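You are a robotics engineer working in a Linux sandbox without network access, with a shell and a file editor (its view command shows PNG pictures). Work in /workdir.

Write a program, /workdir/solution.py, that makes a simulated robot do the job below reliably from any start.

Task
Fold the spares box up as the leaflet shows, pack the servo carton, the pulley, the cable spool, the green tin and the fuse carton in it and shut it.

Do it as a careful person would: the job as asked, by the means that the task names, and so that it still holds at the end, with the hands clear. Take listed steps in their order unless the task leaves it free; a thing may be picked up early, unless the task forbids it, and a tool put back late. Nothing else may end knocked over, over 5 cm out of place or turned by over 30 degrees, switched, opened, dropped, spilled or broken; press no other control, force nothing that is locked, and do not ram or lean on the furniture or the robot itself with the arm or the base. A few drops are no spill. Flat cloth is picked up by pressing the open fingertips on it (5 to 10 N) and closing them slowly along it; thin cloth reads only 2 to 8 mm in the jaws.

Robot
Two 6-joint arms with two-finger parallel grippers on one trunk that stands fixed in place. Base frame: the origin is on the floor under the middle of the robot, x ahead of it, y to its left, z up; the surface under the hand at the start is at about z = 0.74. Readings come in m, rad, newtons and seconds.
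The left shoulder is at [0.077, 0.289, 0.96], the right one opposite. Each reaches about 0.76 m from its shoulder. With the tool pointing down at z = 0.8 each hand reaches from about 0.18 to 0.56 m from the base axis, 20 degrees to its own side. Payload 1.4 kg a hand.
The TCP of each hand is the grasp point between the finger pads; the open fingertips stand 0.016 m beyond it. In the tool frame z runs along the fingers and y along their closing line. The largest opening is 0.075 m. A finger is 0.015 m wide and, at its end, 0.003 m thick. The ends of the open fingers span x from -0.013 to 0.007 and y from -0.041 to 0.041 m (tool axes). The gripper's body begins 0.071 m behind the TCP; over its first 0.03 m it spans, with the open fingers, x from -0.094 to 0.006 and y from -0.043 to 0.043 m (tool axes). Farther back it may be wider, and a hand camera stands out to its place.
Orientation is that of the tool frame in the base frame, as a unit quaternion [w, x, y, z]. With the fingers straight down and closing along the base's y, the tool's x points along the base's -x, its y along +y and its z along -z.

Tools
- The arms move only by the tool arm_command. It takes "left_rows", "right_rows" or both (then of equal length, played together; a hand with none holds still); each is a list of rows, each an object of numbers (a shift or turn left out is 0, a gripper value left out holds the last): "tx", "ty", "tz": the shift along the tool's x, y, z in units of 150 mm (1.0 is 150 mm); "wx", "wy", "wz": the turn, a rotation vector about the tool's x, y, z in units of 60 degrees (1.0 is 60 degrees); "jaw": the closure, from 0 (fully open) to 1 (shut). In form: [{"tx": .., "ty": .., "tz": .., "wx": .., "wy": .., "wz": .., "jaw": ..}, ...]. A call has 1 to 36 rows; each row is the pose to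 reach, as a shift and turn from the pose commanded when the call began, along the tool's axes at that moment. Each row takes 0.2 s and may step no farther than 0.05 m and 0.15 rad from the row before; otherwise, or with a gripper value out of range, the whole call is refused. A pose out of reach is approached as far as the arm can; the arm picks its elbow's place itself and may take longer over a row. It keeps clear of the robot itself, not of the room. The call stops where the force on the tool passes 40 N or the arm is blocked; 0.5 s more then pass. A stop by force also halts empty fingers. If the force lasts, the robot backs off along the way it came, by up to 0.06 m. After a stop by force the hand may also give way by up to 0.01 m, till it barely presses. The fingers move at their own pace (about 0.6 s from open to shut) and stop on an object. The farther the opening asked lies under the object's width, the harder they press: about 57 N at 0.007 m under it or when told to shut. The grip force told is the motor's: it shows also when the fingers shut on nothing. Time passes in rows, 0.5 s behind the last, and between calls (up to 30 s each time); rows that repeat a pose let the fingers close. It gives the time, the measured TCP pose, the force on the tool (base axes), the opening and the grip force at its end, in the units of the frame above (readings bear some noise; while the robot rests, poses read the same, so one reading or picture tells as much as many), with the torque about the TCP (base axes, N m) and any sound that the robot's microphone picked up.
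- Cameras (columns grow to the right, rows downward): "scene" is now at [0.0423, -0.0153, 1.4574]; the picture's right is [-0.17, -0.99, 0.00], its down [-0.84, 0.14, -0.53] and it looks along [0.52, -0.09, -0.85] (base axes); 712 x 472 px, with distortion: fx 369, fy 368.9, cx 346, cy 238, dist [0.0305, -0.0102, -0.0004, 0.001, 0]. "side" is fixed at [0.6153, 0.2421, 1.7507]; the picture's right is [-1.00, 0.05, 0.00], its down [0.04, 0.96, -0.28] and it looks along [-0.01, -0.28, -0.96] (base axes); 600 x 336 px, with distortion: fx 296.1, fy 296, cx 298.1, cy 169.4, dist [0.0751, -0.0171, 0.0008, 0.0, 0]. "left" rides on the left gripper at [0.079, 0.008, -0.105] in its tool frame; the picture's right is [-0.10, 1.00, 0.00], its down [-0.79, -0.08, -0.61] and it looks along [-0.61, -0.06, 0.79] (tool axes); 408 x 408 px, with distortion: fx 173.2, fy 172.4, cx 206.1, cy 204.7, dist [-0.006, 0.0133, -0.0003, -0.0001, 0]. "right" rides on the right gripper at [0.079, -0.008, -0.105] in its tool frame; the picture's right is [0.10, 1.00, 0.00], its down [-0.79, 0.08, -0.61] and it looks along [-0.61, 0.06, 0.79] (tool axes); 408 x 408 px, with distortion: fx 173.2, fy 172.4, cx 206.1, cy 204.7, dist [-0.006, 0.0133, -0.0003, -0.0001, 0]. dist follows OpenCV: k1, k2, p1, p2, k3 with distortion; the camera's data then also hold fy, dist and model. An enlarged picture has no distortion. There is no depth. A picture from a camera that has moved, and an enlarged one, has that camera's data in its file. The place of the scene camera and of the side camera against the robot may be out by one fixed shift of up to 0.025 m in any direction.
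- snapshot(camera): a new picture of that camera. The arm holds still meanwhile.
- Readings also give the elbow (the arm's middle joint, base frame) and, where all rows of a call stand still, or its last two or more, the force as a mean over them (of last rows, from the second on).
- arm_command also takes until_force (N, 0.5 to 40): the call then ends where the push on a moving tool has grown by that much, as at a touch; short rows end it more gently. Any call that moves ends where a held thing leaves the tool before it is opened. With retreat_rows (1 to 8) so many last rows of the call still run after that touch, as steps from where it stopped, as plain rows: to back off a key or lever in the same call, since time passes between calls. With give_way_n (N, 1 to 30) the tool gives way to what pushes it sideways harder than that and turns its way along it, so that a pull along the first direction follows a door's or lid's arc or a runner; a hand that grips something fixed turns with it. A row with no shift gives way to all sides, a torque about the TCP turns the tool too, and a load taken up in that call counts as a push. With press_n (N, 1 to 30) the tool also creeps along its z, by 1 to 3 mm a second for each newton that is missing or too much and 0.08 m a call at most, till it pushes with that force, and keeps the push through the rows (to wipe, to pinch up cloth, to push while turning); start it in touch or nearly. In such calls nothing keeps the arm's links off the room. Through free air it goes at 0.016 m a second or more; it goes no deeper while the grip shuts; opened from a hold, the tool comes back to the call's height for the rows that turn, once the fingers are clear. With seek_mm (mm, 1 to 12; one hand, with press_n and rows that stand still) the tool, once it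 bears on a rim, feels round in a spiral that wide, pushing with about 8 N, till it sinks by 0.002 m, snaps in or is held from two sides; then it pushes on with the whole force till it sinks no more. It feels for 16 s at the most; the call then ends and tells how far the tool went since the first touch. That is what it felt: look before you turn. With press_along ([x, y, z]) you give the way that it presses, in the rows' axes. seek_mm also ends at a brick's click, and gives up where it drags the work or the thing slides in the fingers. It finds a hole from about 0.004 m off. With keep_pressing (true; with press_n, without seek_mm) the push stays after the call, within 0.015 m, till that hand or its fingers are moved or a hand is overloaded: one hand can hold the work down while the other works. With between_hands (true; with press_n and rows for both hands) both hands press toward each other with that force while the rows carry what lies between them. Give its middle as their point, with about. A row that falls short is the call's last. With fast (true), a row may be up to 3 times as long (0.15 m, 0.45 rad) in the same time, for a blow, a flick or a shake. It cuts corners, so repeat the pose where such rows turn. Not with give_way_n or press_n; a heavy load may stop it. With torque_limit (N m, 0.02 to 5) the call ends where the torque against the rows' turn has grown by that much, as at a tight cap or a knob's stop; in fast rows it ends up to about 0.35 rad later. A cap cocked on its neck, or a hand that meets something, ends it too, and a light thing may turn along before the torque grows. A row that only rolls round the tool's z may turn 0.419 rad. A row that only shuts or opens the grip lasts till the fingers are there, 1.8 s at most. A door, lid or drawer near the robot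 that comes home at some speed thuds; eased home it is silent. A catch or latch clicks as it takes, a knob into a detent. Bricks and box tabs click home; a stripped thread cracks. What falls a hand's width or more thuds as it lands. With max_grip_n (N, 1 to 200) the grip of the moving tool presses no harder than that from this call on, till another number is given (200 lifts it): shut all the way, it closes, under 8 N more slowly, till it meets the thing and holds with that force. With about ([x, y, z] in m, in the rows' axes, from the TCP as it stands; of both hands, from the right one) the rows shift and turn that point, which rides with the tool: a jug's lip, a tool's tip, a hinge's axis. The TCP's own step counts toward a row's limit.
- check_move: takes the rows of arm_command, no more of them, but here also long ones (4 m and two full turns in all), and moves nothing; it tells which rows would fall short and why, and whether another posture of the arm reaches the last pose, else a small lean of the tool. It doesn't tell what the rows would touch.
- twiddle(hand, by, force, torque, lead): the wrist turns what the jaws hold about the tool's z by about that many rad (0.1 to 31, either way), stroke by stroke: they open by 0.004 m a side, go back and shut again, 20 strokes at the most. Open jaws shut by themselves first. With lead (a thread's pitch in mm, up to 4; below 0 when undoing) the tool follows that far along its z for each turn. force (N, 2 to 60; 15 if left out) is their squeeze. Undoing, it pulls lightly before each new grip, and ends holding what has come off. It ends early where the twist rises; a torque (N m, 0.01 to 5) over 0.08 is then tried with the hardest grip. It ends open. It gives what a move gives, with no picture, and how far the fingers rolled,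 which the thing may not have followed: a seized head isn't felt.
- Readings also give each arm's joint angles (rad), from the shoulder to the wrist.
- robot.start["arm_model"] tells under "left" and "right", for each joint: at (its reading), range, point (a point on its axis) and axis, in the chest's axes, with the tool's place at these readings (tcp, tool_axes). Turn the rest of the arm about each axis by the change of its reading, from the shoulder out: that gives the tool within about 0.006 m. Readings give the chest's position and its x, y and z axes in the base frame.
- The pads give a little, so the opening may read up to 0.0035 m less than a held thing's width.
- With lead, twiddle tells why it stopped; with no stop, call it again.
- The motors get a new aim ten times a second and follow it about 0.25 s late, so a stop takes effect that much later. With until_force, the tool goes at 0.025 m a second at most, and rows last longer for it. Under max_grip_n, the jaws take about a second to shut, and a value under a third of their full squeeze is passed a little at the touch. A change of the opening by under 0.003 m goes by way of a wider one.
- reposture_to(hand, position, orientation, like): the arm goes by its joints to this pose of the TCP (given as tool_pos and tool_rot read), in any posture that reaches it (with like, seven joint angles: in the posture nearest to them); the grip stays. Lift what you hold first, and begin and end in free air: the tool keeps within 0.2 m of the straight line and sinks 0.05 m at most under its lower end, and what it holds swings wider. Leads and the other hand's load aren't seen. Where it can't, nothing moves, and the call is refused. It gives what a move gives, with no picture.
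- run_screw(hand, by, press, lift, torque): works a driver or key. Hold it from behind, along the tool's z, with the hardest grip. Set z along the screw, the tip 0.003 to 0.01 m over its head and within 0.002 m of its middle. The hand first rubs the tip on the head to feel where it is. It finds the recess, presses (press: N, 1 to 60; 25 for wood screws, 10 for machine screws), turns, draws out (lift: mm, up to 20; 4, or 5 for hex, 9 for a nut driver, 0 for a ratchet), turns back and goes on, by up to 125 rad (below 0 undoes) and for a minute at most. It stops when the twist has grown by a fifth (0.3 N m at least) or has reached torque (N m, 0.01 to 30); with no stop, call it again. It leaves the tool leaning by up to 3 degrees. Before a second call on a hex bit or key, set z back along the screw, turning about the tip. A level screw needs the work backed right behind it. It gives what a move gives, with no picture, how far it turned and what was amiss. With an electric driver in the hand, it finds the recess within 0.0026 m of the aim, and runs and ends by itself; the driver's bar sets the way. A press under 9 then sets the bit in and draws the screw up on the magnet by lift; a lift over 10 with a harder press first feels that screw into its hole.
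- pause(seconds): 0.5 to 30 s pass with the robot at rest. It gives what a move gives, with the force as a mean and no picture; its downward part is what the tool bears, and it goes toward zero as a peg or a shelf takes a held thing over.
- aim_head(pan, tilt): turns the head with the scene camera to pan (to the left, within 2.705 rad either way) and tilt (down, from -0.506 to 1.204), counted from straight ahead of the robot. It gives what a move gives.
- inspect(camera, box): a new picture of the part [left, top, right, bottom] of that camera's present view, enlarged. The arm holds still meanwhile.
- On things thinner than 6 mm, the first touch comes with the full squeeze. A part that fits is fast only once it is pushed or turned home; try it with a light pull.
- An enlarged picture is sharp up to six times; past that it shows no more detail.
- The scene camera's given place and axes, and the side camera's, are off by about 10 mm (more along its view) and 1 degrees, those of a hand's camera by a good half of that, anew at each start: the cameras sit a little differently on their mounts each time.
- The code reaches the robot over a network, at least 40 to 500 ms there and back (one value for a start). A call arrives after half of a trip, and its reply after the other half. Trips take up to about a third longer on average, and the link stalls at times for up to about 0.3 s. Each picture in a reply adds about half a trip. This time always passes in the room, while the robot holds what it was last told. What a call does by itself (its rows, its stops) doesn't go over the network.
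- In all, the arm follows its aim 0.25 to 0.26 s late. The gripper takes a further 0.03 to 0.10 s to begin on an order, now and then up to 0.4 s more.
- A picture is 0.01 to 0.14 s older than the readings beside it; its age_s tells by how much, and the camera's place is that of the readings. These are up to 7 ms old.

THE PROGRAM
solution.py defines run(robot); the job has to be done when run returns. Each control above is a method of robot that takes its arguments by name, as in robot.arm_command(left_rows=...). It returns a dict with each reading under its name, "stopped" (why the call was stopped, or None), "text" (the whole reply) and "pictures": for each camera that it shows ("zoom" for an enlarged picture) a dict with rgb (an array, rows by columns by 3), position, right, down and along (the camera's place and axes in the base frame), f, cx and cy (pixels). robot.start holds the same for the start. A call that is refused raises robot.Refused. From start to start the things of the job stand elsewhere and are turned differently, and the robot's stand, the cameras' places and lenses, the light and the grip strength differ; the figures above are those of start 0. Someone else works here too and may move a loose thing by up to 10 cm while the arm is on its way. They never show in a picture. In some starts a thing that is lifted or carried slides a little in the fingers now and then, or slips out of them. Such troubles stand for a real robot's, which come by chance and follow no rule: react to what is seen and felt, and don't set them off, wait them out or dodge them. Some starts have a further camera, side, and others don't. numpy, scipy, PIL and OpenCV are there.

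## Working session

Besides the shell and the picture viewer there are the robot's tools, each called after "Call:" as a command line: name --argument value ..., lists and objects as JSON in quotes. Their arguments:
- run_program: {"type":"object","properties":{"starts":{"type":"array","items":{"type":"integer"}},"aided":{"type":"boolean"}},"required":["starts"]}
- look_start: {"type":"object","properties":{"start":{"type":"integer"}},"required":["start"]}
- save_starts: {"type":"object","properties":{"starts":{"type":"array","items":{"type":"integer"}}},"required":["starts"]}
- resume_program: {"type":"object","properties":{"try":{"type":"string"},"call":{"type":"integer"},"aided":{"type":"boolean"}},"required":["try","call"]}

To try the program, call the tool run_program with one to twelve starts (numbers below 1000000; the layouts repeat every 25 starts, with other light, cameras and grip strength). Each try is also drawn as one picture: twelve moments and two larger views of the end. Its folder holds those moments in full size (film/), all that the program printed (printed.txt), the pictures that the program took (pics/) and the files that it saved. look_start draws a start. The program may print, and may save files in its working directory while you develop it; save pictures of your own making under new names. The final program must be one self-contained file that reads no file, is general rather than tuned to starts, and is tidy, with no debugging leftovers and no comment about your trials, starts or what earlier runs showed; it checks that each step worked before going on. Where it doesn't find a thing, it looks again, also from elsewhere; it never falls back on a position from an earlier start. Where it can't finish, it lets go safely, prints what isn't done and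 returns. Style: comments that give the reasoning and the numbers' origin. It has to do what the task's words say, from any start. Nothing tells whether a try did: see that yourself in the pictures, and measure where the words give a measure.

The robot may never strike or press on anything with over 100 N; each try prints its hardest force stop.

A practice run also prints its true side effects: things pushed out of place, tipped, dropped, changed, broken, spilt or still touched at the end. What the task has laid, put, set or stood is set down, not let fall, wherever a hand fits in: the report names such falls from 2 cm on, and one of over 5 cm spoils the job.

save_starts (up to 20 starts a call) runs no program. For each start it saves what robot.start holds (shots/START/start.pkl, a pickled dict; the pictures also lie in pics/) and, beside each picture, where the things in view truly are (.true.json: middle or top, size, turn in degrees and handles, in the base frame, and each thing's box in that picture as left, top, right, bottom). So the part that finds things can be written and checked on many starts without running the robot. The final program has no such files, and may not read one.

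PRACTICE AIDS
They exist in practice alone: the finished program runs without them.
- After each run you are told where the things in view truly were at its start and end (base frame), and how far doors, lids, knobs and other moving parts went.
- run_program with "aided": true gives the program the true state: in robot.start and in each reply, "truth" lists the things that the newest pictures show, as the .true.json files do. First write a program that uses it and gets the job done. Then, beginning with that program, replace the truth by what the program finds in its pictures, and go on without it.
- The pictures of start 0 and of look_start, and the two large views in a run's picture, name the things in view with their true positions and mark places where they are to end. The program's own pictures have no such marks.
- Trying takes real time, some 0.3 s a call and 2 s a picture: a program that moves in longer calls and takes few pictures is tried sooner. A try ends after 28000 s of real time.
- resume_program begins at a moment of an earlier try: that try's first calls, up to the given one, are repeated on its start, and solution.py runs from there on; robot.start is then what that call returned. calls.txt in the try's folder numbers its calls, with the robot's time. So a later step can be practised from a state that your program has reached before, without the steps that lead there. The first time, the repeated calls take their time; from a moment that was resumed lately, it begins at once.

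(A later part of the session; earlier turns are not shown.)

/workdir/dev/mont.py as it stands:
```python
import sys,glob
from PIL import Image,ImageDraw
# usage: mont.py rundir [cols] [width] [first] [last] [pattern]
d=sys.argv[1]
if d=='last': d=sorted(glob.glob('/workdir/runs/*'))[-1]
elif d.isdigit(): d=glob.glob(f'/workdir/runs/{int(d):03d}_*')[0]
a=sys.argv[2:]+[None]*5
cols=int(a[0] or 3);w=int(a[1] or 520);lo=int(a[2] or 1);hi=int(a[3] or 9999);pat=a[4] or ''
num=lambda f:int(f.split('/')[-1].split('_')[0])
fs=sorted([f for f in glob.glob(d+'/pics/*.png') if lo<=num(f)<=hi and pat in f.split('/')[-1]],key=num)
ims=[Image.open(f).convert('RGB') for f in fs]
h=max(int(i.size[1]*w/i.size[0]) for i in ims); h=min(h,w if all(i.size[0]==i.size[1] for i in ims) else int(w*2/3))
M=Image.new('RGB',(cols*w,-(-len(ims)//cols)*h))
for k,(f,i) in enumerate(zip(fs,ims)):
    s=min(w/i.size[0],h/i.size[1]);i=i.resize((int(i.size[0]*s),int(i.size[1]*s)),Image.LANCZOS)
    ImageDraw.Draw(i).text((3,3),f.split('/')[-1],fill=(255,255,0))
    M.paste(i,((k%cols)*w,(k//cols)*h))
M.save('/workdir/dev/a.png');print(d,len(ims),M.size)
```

Call:
resume_program --try "009_start16" --call 39 --aided true

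```text
start 16: the program crashed; ended at 80 s after 5 calls; force stops 0; side effects: spares box lid is still touched; spares box left dust is still touched; picture: runs/020_start16/film.png
truly, at the start (base frame, m): spares box middle [0.343, 0.111, 0.741], turned -84.0 degrees; servo carton middle [0.406, 0.399, 0.757], turned 139.0 degrees; spares box inside top [0.345, 0.112, 0.743], turned -84.0 degrees; pulley middle [0.334, 0.469, 0.756], turned 139.0 degrees; cable spool middle [0.473, 0.474, 0.756], turned 139.0 degrees; green tin middle [0.412, 0.559, 0.756], turned 139.0 degrees; fuse carton middle [0.526, 0.551, 0.755], turned 139.0 degrees; spares box right front ear middle [0.257, -0.033, 0.741], turned to -0.0 degrees (shut 90.0, open 0.0); spares box front wall middle [0.244, 0.1, 0.741], turned to -0.0 degrees (shut 90.0, open 0.0); spares box wall top middle [0.219, 0.098, 0.741], turned to -0.0 degrees (shut 90.0, open 0.0); spares box inner wall middle [0.193, 0.095, 0.741], turned to -0.0 degrees (shut 90.0, open 0.0); spares box right side middle [0.358, -0.022, 0.741], turned to 0.0 degrees (shut 90.0, open 0.0); spares tray middle [0.432, 0.503, 0.746], turned 139.0 degrees; spares box left side middle [0.328, 0.245, 0.741], turned to 0.0 degrees (shut 90.0, open 0.0); spares box right back ear middle [0.456, -0.011, 0.741], turned to 0.0 degrees (shut 90.0, open 0.0); spares box back wall middle [0.442, 0.122, 0.741], turned to -0.0 degrees (shut 90.0, open 0.0)
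truly, at the end (base frame, m): spares box middle [0.343, 0.112, 0.742], turned -84.0 degrees; servo carton middle [0.406, 0.399, 0.757], turned 139.0 degrees; spares box inside top [0.345, 0.112, 0.743], turned -84.0 degrees; pulley middle [0.334, 0.469, 0.756], turned 139.0 degrees; cable spool middle [0.473, 0.474, 0.756], turned 139.0 degrees; green tin middle [0.412, 0.559, 0.756], turned 139.0 degrees; fuse carton middle [0.526, 0.551, 0.755], turned 139.0 degrees; spares box left lid wing middle [0.524, 0.257, 0.742], turned to 0.3 degrees (shut 90.0, open 0.0); spares box left back ear middle [0.426, 0.256, 0.742], turned to 0.0 degrees (shut 90.0, open 0.0); spares box lid middle [0.535, 0.134, 0.741], turned to 0.1 degrees (shut 90.0, open 0.0); spares box lid flap middle [0.624, 0.144, 0.741], turned to 0.1 degrees (shut 90.0, open 0.0); spares box back wall middle [0.442, 0.123, 0.741], turned to -0.1 degrees (shut 90.0, open 0.0); spares box left side middle [0.328, 0.245, 0.742], turned to 0.0 degrees (shut 90.0, open 0.0); spares box right lid wing middle [0.552, 0.011, 0.741], turned to 0.0 degrees (shut 90.0, open 0.0); spares box right back ear middle [0.456, -0.01, 0.742], turned to -0.0 degrees (shut 90.0, open 0.0); spares tray middle [0.432, 0.503, 0.746], turned 139.0 degrees
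truly, parts that move: spares box right front ear turns from 90 (shut) to 0 (open) degrees: -0 at the start, -0 to -0 on the way, -0 at the end; spares box front wall turns from 90 (shut) to 0 (open) degrees: -0 at the start, -0 to -0 on the way, -0 at the end; spares box wall top turns from 90 (shut) to 0 (open) degrees: -0 at the start, -0 to -0 on the way, -0 at the end; spares box inner wall turns from 90 (shut) to 0 (open) degrees: -0 at the start, -0 to -0 on the way, -0 at the end; spares box right side turns from 90 (shut) to 0 (open) degrees: 0 at the start, 0 to 0 on the way, 0 at the end; spares box left side turns from 90 (shut) to 0 (open) degrees: 0 at the start, 0 to 0 on the way, 0 at the end; spares box right back ear turns from 90 (shut) to 0 (open) degrees: 0 at the start, 0 to 0 on the way, -0 at the end; spares box back wall turns from 90 (shut) to 0 (open) degrees: -0 at the start, -0.1 to -0 on the way, -0.1 at the end
Traceback (most recent call last):
  File "solution.py", line 877, in run
    g.move(h,*[H(t,span(r,d,t,h0),span(r,d,t,h0)-6) for t in (2,6,10,15,20,25,30,35,40,T)]);S(g,h,F,flip,'tilt');peek(g,h)
    ~~~~~~^^^^^^^^^^^^^^^^^^^^^^^^^^^^^^^^^^^^^^^^^^^^^^^^^^^^^^^^^^^^^^^^^^^^^^^^^^^^^^^^^
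  File "solution.py", line 621, in move
    return self.play({hand: keys}, **options)
           ~~~~~~~~~^^^^^^^^^^^^^^^^^^^^^^^^^
  File "solution.py", line 596, in play
    ends = {h: (rows[h][-1][0], self[h].order(key)) for h, key in goals.items()}
                                ~~~~~~~~~~~~~^^^^^
  File "solution.py", line 554, in order
    raise Failed(f'the {self.hand} arm cannot reach {np.round(key.T[:3, 3])}')
<run_path>.Failed: the left arm cannot reach [514. 237. 758.]
```

```bash
cd /workdir; cat $(ls -d runs/* | tail -1)/log.txt; python3 dev/mont.py last 4 390 50 999 zoom
```

```text
43 down t 78.1 in [-28.2  -0.9  -0.3] out [47.  -1.2 -1.8] w 75.2 F [-0.4 -2.5 19.7]  box[343. 111. 742.] y-84 t0 
44 grip t 79.8 in [-27.6  -0.5  -0.2] out [37.1 -0.4 -1.8] w 64.7 F [ 0.3  0.8 18.1]  box[343. 112. 742.] y-84 t0 
/workdir/runs/020_start16 1 (1560, 390)
```

View /workdir/dev/a.png

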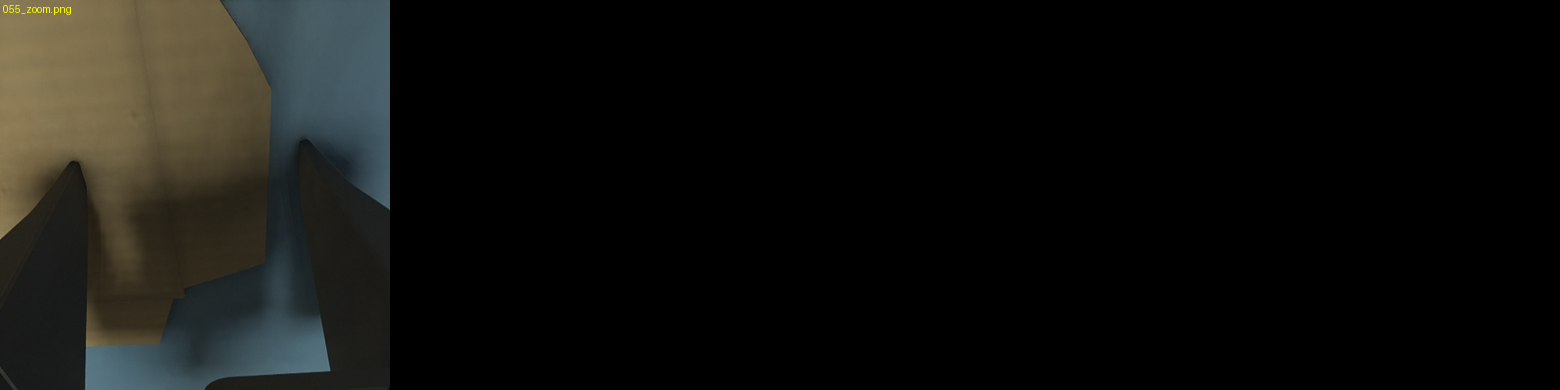

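```bash
cd /workdir; ls dev; wc -l dev/*.py
```

```text
a.png
b.png
cal1.py
cal2.py
cal3.py
cal4.pkl
cal4.py
cal5.py
d0.py
dbg.py
e1.py
e2.py
e3.py
exp1.py
exp2.py
geo.py
kin.py
lib.py
lib_old.py
m0.png
m18.png
m9.png
mk.sh
mont.py
p1_geom.py
p2_box.py
p3_rig.py
p4_cal.py
rect.png
rect.py
summ.py
t1.py
t2.py
t3.py
t4.py
t5.py
t6.py
t_ik.py
top.py
vis0.py
   14 dev/cal1.py
   40 dev/cal2.py
   13 dev/cal3.py
   31 dev/cal4.py
   38 dev/cal5.py
   64 dev/d0.py
   26 dev/dbg.py
   14 dev/e1.py
   19 dev/e2.py
   16 dev/e3.py
   36 dev/exp1.py
   28 dev/exp2.py
   18 dev/geo.py
   16 dev/kin.py
  128 dev/lib.py
  128 dev/lib_old.py
   18 dev/mont.py
  221 dev/p1_geom.py
  250 dev/p2_box.py
  171 dev/p3_rig.py
  145 dev/p4_cal.py
   15 dev/rect.py
   11 dev/summ.py
   12 dev/t1.py
   18 dev/t2.py
   22 dev/t3.py
   16 dev/t4.py
    7 dev/t5.py
   18 dev/t6.py
   11 dev/t_ik.py
   24 dev/top.py
   52 dev/vis0.py
 1640 total
```

```bash
cd /workdir/dev; cat p1_geom.py p2_box.py
```

```text
import itertools
import math

import cv2
import numpy as np
from scipy.ndimage import map_coordinates
from scipy.spatial import cKDTree

# ---------------------------------------------------------------- geometry
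# Lengths are in mm throughout (the robot's metres are converted where they come in and go out),
# poses are 4x4 matrices, and angles are in degrees except for joint angles.

UP = np.array([0.0, 0.0, 1.0])
TABLE_Z = 740.0


class Failed(Exception):
    """A step that could not be done or could not be confirmed."""


def unit(v):
    v = np.asarray(v, float)
    return v / np.linalg.norm(v)


def cross(a, b):
    return np.array([a[1] * b[2] - a[2] * b[1], a[2] * b[0] - a[0] * b[2], a[0] * b[1] - a[1] * b[0]])


def cos(deg):
    return math.cos(math.radians(deg))


def sin(deg):
    return math.sin(math.radians(deg))


def wrap(deg):
    return (deg + 180.0) % 360.0 - 180.0


def from_rotvec(w):
    return cv2.Rodrigues(np.asarray(w, float))[0]


def to_rotvec(R):
    w = np.array([R[2, 1] - R[1, 2], R[0, 2] - R[2, 0], R[1, 0] - R[0, 1]]) / 2
    s, c = np.linalg.norm(w), (np.trace(R) - 1) / 2
    if s > 1e-6:
        return w / s * math.atan2(s, c)
    return w if c > 0 else cv2.Rodrigues(np.ascontiguousarray(R))[0][:, 0]


def rot(axis, deg):
    return from_rotvec(unit(axis) * math.radians(deg))


def pose(p, R=None):
    T = np.eye(4)
    T[:3, 3] = p
    if R is not None:
        T[:3, :3] = R
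    return T


def inverse(T):
    return pose(-T[:3, :3].T @ T[:3, 3], T[:3, :3].T)


def apply(T, p):
    return np.asarray(p, float) @ T[:3, :3].T + T[:3, 3]


def about(point, R):
    """The turn R about a point."""
    point = np.asarray(point, float)
    return pose(point - R @ point, R)


def nudge(x):
    """The pose for a shift x[:3] and a rotation vector x[3:]."""
    return pose(x[:3], from_rotvec(x[3:6]))


def gap(A, B):
    """The inverse of nudge: what leads from A to B, in A's axes."""
    D = inverse(A) @ B
    return np.r_[D[:3, 3], to_rotvec(D[:3, :3])]


def blend(A, B, s):
    return A @ nudge(s * gap(A, B))


def axes(z, x):
    """The rotation whose z lies along z and whose x is as near to x as it can be."""
    z = unit(z)
    x = unit(np.asarray(x, float) - np.dot(x, z) * z)
    return np.column_stack([x, cross(z, x), z])


def on_table(x, y, yaw):
    return pose([x, y, TABLE_Z], rot(UP, yaw))


def yaw_of(T):
    return math.degrees(math.atan2(T[1, 0], T[0, 0]))


# ---------------------------------------------------------------- the arms
# Link lengths and joint ranges are those of robot.start["arm_model"], brought to the posture with
# the upper arm upright and the forearm and tool level. "Tool pose" below always means the frame
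# of the TCP moved out to the middle of the fingers' flat ends, since the tips do all the work.

SIDE = {'left': 1.0, 'right': -1.0}
TIP = np.array([2.0, 0.0, 16.0])
UPPER, FORE, FORE_SKEW = 264.0, math.hypot(245, 60), math.atan2(60, 245)
WRIST = 74.0
REACH = np.array([44.0, 0.0, 166.2]) + TIP
LOW = np.array([-2.583, -1.536, 0.035, -1.536, 0.035, -2.059])
HIGH = np.array([3.019, 2.059, 3.054, 1.536, 3.107, 2.059])


def shoulder(hand):
    return np.array([60.0, 300.0 * SIDE[hand], 960.0])


def chain(hand, q):
    """The tool pose for six joint angles, with a point on each joint's axis and that axis."""
    s = SIDE[hand]
    out = np.array([math.cos(q[0]), -s * math.sin(q[0]), 0.0])
    side = cross(UP, out)
    fore, pitch = q[1] + q[2] - FORE_SKEW, q[1] + q[2] + q[3] - math.pi / 2
    ahead = math.cos(pitch) * out - math.sin(pitch) * UP
    under = cross(side, ahead)
    p0 = shoulder(hand)
    p1 = p0 + 20.0 * out
    p2 = p1 + UPPER * (math.sin(q[1]) * out + math.cos(q[1]) * UP)
    p3 = p2 + FORE * (math.sin(fore) * out + math.cos(fore) * UP)
    p4 = p3 + WRIST * ahead
    z = math.sin(q[4]) * ahead - s * math.cos(q[4]) * side
    x = math.cos(q[5]) * under - s * math.sin(q[5]) * cross(z, under)
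    R = np.column_stack([x, cross(z, x), z])
    return (pose(p4 + R @ REACH, R), np.array([p0, p1, p2, p3, p4, p4]),
            np.array([-s * UP, side, side, side, -s * under, -s * z]))


def joints_for(hand, T):
    """The elbow-up joint angles for a tool pose (ranges unchecked), or None if it is too far."""
    s = SIDE[hand]
    x, z = T[:3, 0], T[:3, 2]
    c = T[:3, 3] - T[:3, :3] @ REACH - shoulder(hand)
    bearing = math.atan2(c[1], c[0])
    out = np.array([math.cos(bearing), math.sin(bearing), 0.0])
    yaw = math.asin(min(1.0, max(-1.0, z @ cross(UP, out))))
    pitch = math.atan2(-z[2], z @ out)
    r = math.hypot(c[0], c[1]) - 20.0 - WRIST * math.cos(pitch)
    h = c[2] + WRIST * math.sin(pitch)
    k = (r * r + h * h - UPPER ** 2 - FORE ** 2) / (2 * UPPER * FORE)
    if abs(k) > 1:
        return None
    bend = math.acos(k)
    q2 = math.atan2(r, h) - math.atan2(FORE * math.sin(bend), UPPER + FORE * k)
    q3 = bend + FORE_SKEW
    under = -math.sin(pitch) * out - math.cos(pitch) * UP
    roll = math.atan2(cross(under, x) @ z, under @ x)
    return np.array([-s * bearing, q2, q3, pitch - q2 - q3 + math.pi / 2, math.pi / 2 + s * yaw, -s * roll])


def slack(q):
    """How far (rad) the nearest joint is from its end; a nearly straight elbow counts as an end."""
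    if q is None:
        return -1.0
    return float(min((q - LOW).min(), (HIGH - q).min(), q[2] - FORE_SKEW - 0.1))


class ArmModel:
    """What lies between an arm's joint readings and its true tool pose.

    x holds six joint offsets (rad), the shift and tilt of the arm's foot, and the shift and turn
    of the hand camera on its mount. SPREAD is how far each may be off, after the task's sheet.
    """
    SPREAD = np.r_[0.025, 0.025, 0.025, 0.05, 0.05, 0.06, [2.0] * 3, 0.01, 0.01, 1e-4, [8.0] * 3, [0.012] * 3]
    # Rough masses (kg) of upper arm, forearm, wrist and gripper, and the give of each joint
    # (rad per N m), as fitted to hand-camera views.
    MASS = np.array([1.3, 1.0, 0.45, 0.4, 0.65])
    GIVE = np.radians([0.0, 0.06, 0.15, 0.2, 0.2, 0.0])

    def __init__(self, hand, mount):
        self.hand, self.mount, self.x = hand, mount, np.zeros(18)

    def sag(self, q):
        T, p, a = chain(self.hand, q)
        middles = np.array([(p[1] + p[2]) / 2, (p[2] + p[3]) / 2, (p[3] + p[4]) / 2,
                            apply(T, [-46, 0, -166]), apply(T, [-42, 0, -101])])
        torque = np.zeros(6)
        for i in range(1, 5):
            lever = self.MASS[i - 1:] @ (middles[i - 1:] - p[i])
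            torque[i] = cross(lever, -0.00981 * UP) @ a[i]
        return self.GIVE * torque

    def foot(self, x):
        return pose(shoulder(self.hand)) @ nudge(x[6:12]) @ pose(-shoulder(self.hand))

    def tool(self, q, x=None):
        x = self.x if x is None else x
        return self.foot(x) @ chain(self.hand, q + x[:6] + self.sag(q))[0]

    def lens(self, x=None):
        """The hand camera's pose in the tool's frame."""
        return self.mount @ nudge((self.x if x is None else x)[12:])

    def readings_for(self, T):
        q = joints_for(self.hand, inverse(self.foot(self.x)) @ T)
        return None if q is None else q - self.x[:6] - self.sag(q)

    def slack(self, T):
        """The slack of both the true joints and their readings, since each has to stay in range."""
        q = joints_for(self.hand, inverse(self.foot(self.x)) @ T)
        return -1.0 if q is None else min(slack(q), slack(q - self.x[:6]))


# ---------------------------------------------------------------- the box
# Box frame: origin on the table under the middle of the floor panel, x to the right, y towards the
# lid. Outlines and creases were measured on the flat blank; the card is 3 mm thick.

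CARD = 3.0
HALF_W, HALF_D = 111.5, 76.5


def both_halves(half):
    return half + [(-x, y) for x, y in reversed(half)]


def panel_table():
    """name -> (parent, a point on the crease, direction away from the parent, outline)"""
    table = {
        'floor': (None, None, None, both_halves([(HALF_W, -HALF_D), (HALF_W, HALF_D)])),
        'front': ('floor', (0, -HALF_D), (0, -1), both_halves([(112.7, -121.6), (112.7, -80), (HALF_W, -HALF_D)])),
        'top': ('front', (0, -121.6), (0, -1), both_halves([(108.5, -128.4), (108.5, -121.6)])),
        'inner': ('top', (0, -128.4), (0, -1),
                  both_halves([(44, -172), (45.5, -175), (76.5, -175), (78, -172), (105.8, -172), (108.5, -128.4)])),
        'back': ('floor', (0, HALF_D), (0, 1), both_halves([(HALF_W, HALF_D), (HALF_W, 121.7)])),
        'lid': ('back', (0, 121.7), (0, 1), both_halves([(107.7, 121.7), (107.7, 265)])),
        'flap': ('lid', (0, 265), (0, 1), both_halves([(101.5, 265), (90, 300.2)])),
    }
    right = {
        'side': ('floor', (HALF_W, 0), (1, 0), [(HALF_W, -73.3), (156.5, -73.3), (156.5, 73.3), (HALF_W, 73.3)]),
        'front ear': ('side', (0, -73.3), (0, -1),
                      [(114.5, -132.1), (144.3, -132.1), (154.6, -112.6), (154.6, -73.3), (114.5, -73.3)]),
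        'back ear': ('side', (0, 73.3), (0, 1), [(114.7, 73.3), (154.5, 73.3), (154.5, 105.7), (144.3, 126), (114.7, 126)]),
        'wing': ('lid', (107.3, 0), (1, 0), [(107.3, 127.8), (114, 129.4), (122, 134.9), (130, 144), (137, 155),
                                             (143.5, 168.3), (143.5, 243.3), (107.3, 257.3)]),
    }
    for word, s in (('right ', 1), ('left ', -1)):
        for name, (parent, point, away, outline) in right.items():
            table[word + name] = (word + parent if parent == 'side' else parent, (s * point[0], point[1]),
                                  (s * away[0], away[1]), [(s * x, y) for x, y in outline[::s]])
    return table


PANELS = panel_table()
SLOTS = [[(43.7, -72.2), (43.7, -67.9), (79.8, -67.9), (79.8, -72.2)],
         [(-79.8, -72.2), (-79.8, -67.9), (-43.7, -67.9), (-43.7, -72.2)]]


def mid_plane(points):
    points = np.asarray(points, float)
    return np.c_[points, np.full(len(points), CARD / 2)]


def panel_poses(angles):
    """Where each panel lies in the box frame when the creases stand at these angles (0 is flat)."""
    poses = {}
    for name, (parent, point, away, _) in PANELS.items():
        if parent is None:
            poses[name] = np.eye(4)
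        else:
            poses[name] = poses[parent] @ about([*point, CARD / 2], rot([away[1], -away[0], 0], angles.get(name, 0.0)))
    return poses


def carried_by(name):
    """The panel and all that hang on it."""
    return [name] + [n for child, p in PANELS.items() if p[0] == name for n in carried_by(child)]


def edge_samples():
    """Points 1 mm apart on every panel's rim, with the rim's direction and the panel's number."""
    points, along, owner = [], [], []
    for k, (name, panel) in enumerate(PANELS.items()):
        for outline in [panel[3]] + (SLOTS if name == 'floor' else []):
            corners = mid_plane(outline)
            for a, b in zip(corners, np.roll(corners, -1, axis=0)):
                n = max(1, round(np.linalg.norm(b - a)))
                points.append(a + ((np.arange(n) + 0.5) / n)[:, None] * (b - a))
                along.append(np.tile(unit(b - a), (n, 1)))
                owner += [k] * n
    return np.concatenate(points), np.concatenate(along), np.array(owner)


RIM, RIM_ALONG, RIM_OWNER = edge_samples()


# ---------------------------------------------------------------- pictures

class Picture:
    """A camera picture with its lens; 'flat' pixels are those of the same lens without distortion."""

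    def __init__(self, data):
        self.rgb = data['rgb']
        self.size = self.rgb.shape[1::-1]
        self.f = np.array([data['f'], data.get('fy', data['f'])], float)
        self.centre = np.array([data['cx'], data['cy']], float)
        self.K = np.array([[self.f[0], 0, self.centre[0]], [0, self.f[1], self.centre[1]], [0, 0, 1]])
        self.dist = np.array(data.get('dist', np.zeros(5)), float)
        u, _, v = np.linalg.svd(np.column_stack([data['right'], data['down'], data['along']]))
        self.told = pose(np.array(data['position']) * 1000, u @ v)
        self.found_rim = None

    def flat(self, X):
        """Flat pixels of points given in the camera's frame."""
        return X[..., :2] / np.maximum(X[..., 2:], 1.0) * self.f + self.centre

    def pixels(self, X):
        """True pixels of points given in the camera's frame."""
        p = X[..., :2] / np.maximum(X[..., 2:], 1.0)
        x, y = p[..., 0], p[..., 1]
        r2 = np.minimum(x * x + y * y, 3.0)
        k1, k2, p1, p2 = self.dist[:4]
        g = 1 + k1 * r2 + k2 * r2 * r2
        p = np.stack([x * g + 2 * p1 * x * y + p2 * (r2 + 2 * x * x), y * g + p1 * (r2 + 2 * y * y) + 2 * p2 * x * y], -1)
        return p * self.f + self.centre

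    def flatten(self, uv):
        return cv2.undistortPoints(np.array(uv, float).reshape(-1, 1, 2), self.K, self.dist, P=self.K)[:, 0]

    def warmth(self):
        """+1 on card and -1 on the blue table, whatever the light; None if either isn't in view."""
        f = cv2.GaussianBlur(self.rgb.astype('f4'), (0, 0), 0.7)
        c = (f[..., 0] - f[..., 2]) / (f[..., 0] + f[..., 2] + 15)
        warm, cold = c[c > 0.16], c[c < -0.05]
        if len(warm) < 200 or len(cold) < 30:
            return None
        hi, lo = np.median(warm), np.median(cold)
        return (c - (hi + lo) / 2) / ((hi - lo) / 2)

    def rim(self):
        """Flat pixels where card meets table, with normals that point to the table."""
        if self.found_rim is None:
            self.found_rim = np.zeros((0, 2)), np.zeros((0, 2))
            c = self.warmth()
            if c is not None:
                found = []
                for dy, dx in ((0, 1), (1, 0)):
                    a, b = c[:c.shape[0] - dy, :c.shape[1] - dx], c[dy:, dx:]
                    v, u = np.nonzero(a * b < 0)
                    s = a[v, u] / (a[v, u] - b[v, u])
                    found.append(np.c_[u + s * dx, v + s * dy])
                p = np.concatenate(found)
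                n = -np.c_[sample(cv2.Sobel(c, cv2.CV_32F, 1, 0), p), sample(cv2.Sobel(c, cv2.CV_32F, 0, 1), p)]
                n /= np.linalg.norm(n, axis=1, keepdims=True) + 1e-9
                # The robot's greys lie between the two colours, so its outlines drop out here.
                ok = (sample(c, p - 2.5 * n) > 0.55) & (sample(c, p + 2.5 * n) < -0.55)
                if ok.any():
                    self.found_rim = self.flatten(p[ok]), n[ok]
        return self.found_rim


def sample(image, uv):
    return map_coordinates(image, [uv[..., 1], uv[..., 0]], order=1, mode='nearest')


def clip_near(X, near=15.0):
    """The part of a polygon that lies in front of the camera."""
    out = []
    for a, b in zip(X, np.roll(X, -1, axis=0)):
        if a[2] >= near:
            out.append(a)
        if (a[2] >= near) != (b[2] >= near):
            out.append(a + (b - a) * (near - a[2]) / (b[2] - a[2]))
    return np.array(out)


def silhouette(picture, view, poses):
    """The box's shadow in flat pixels, at twice the size; view takes the box frame to the camera's."""
    mask = np.zeros((2 * picture.size[1], 2 * picture.size[0]), np.uint8)
    for name, panel in PANELS.items():
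        for outline, value in [(panel[3], 1)] + ([(s, 0) for s in SLOTS] if name == 'floor' else []):
            X = clip_near(apply(view @ poses[name], mid_plane(outline)))
            if len(X) > 2:
                cv2.fillPoly(mask, [np.round(picture.flat(X) * 16).astype(np.int32)], value, shift=3)
    return mask


class Fit:
    """The result of fit_box: camera (in the box frame), angles, their covariance and the support."""

    def __init__(self, camera, angles, free, cov, count, share):
        self.camera, self.angles, self.cov, self.count, self.share = camera, angles, cov, count, share
        self.doubt = {name: math.degrees(math.sqrt(cov[6 + i, 6 + i])) for i, name in enumerate(free)}


def fit_box(picture, camera, cov, angles=None, doubt=None, widest=8.0):
    """Lays the box model over the line where card meets table in a picture.

    camera is the guessed camera pose in the box frame and cov its covariance; angles are the
    guessed creases, of which those in doubt (name -> degrees) are fitted too. The search narrows
    from 'widest' pixels to half a pixel, with Cauchy weights against stray edges.
    """
    angles, doubt = dict(angles or {}), doubt or {}
    free, names = list(doubt), list(PANELS)
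    n = 6 + len(free)
    prior = np.zeros((n, n))
    prior[:6, :6] = np.linalg.inv(cov)
    prior[6:, 6:] = np.diag([math.radians(doubt[k]) ** -2 for k in free])
    seen, seen_normal = picture.rim()
    guess, start = camera, [angles.get(k, 0.0) for k in free]
    information, count, share = prior, 0, 0.0
    scales = [s for s in (20, 14, 10, 7, 5, 3.5, 2.5, 1.7, 1.2, 0.8, 0.6, 0.5) if s <= widest]
    for scale in scales if len(seen) >= 20 else []:
        view, poses = inverse(camera), panel_poses(angles)
        frames = np.array([view @ poses[k] for k in names])[RIM_OWNER]
        X = np.einsum('nij,nj->ni', frames[:, :3, :3], RIM) + frames[:, :3, 3]
        along, face = np.einsum('nij,nj->ni', frames[:, :3, :3], RIM_ALONG), frames[:, :3, 2]
        uv = picture.flat(X)
        normal = (picture.flat(X + along) - uv)[:, ::-1] * [1, -1]
        normal /= np.linalg.norm(normal, axis=1, keepdims=True) + 1e-9
        mask = silhouette(picture, view, poses)
        ahead, behind = (sample(mask, 2 * (uv + k * normal)) > 0 for k in (1.1, -1.1))
        normal[ahead] *= -1
        keep = np.nonzero((ahead != behind) & (X[:, 2] > 20) & (uv > -2).all(1) & (uv < np.add(picture.size, 2)).all(1))[0]
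        if len(keep) < 20:
            break
        # A cut edge that faces the camera shows dark, and the colour changes in its middle;
        # elsewhere the rim is that of the card's near face.
        hidden_cut = (np.cross(along, face) * X).sum(1) > 0
        X = X - (hidden_cut * np.sign((face * X).sum(1)) * CARD / 2)[:, None] * face
        uv = picture.flat(X)
        turn_cost = 4.0 + 3.0 * scale
        distance, i = cKDTree(np.c_[uv[keep], normal[keep] * turn_cost]).query(np.c_[seen, seen_normal * turn_cost])
        ok = distance < 4 * scale + 3
        i = keep[i[ok]]
        error = ((uv[i] - seen[ok]) * normal[i]).sum(1)
        pull = normal[i] * picture.f / X[i, 2:]
        pull = np.c_[pull, -(pull * X[i, :2]).sum(1) / X[i, 2]]
        J = np.zeros((len(i), n))
        J[:, :3], J[:, 3:6] = -pull, np.cross(pull, X[i])
        for j, name in enumerate(free):
            parent, point, away, _ = PANELS[name]
            T = view @ poses[parent]
            swing = np.cross(T[:3, :3] @ [away[1], -away[0], 0], X[i] - apply(T, [*point, CARD / 2]))
            J[:, 6 + j] = (swing * pull).sum(1) * np.isin(RIM_OWNER[i], [names.index(k) for k in carried_by(name)])
        off = np.r_[gap(guess, camera), np.radians([angles.get(k, 0.0) - a for k, a in zip(free, start)])]
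        step = np.zeros(n)
        for _ in range(4):
            # Neighbouring pixels err alike, so about four of them count as one.
            weight = 1 / (scale ** 2 + (error + J @ step) ** 2) / 4
            information = J.T @ (weight[:, None] * J) + prior
            step = -np.linalg.solve(information, J.T @ (weight * error) + prior @ off)
        camera = camera @ nudge(step)
        for j, name in enumerate(free):
            angles[name] = angles.get(name, 0.0) + math.degrees(step[6 + j])
        count = int((np.abs(error + J @ step) < 1.0).sum())
        share = count / len(seen)
    return Fit(camera, angles, free, np.linalg.inv(information), count, share)


def spread(mm, deg):
    return np.diag([mm ** 2] * 3 + [math.radians(deg) ** 2] * 3)
```

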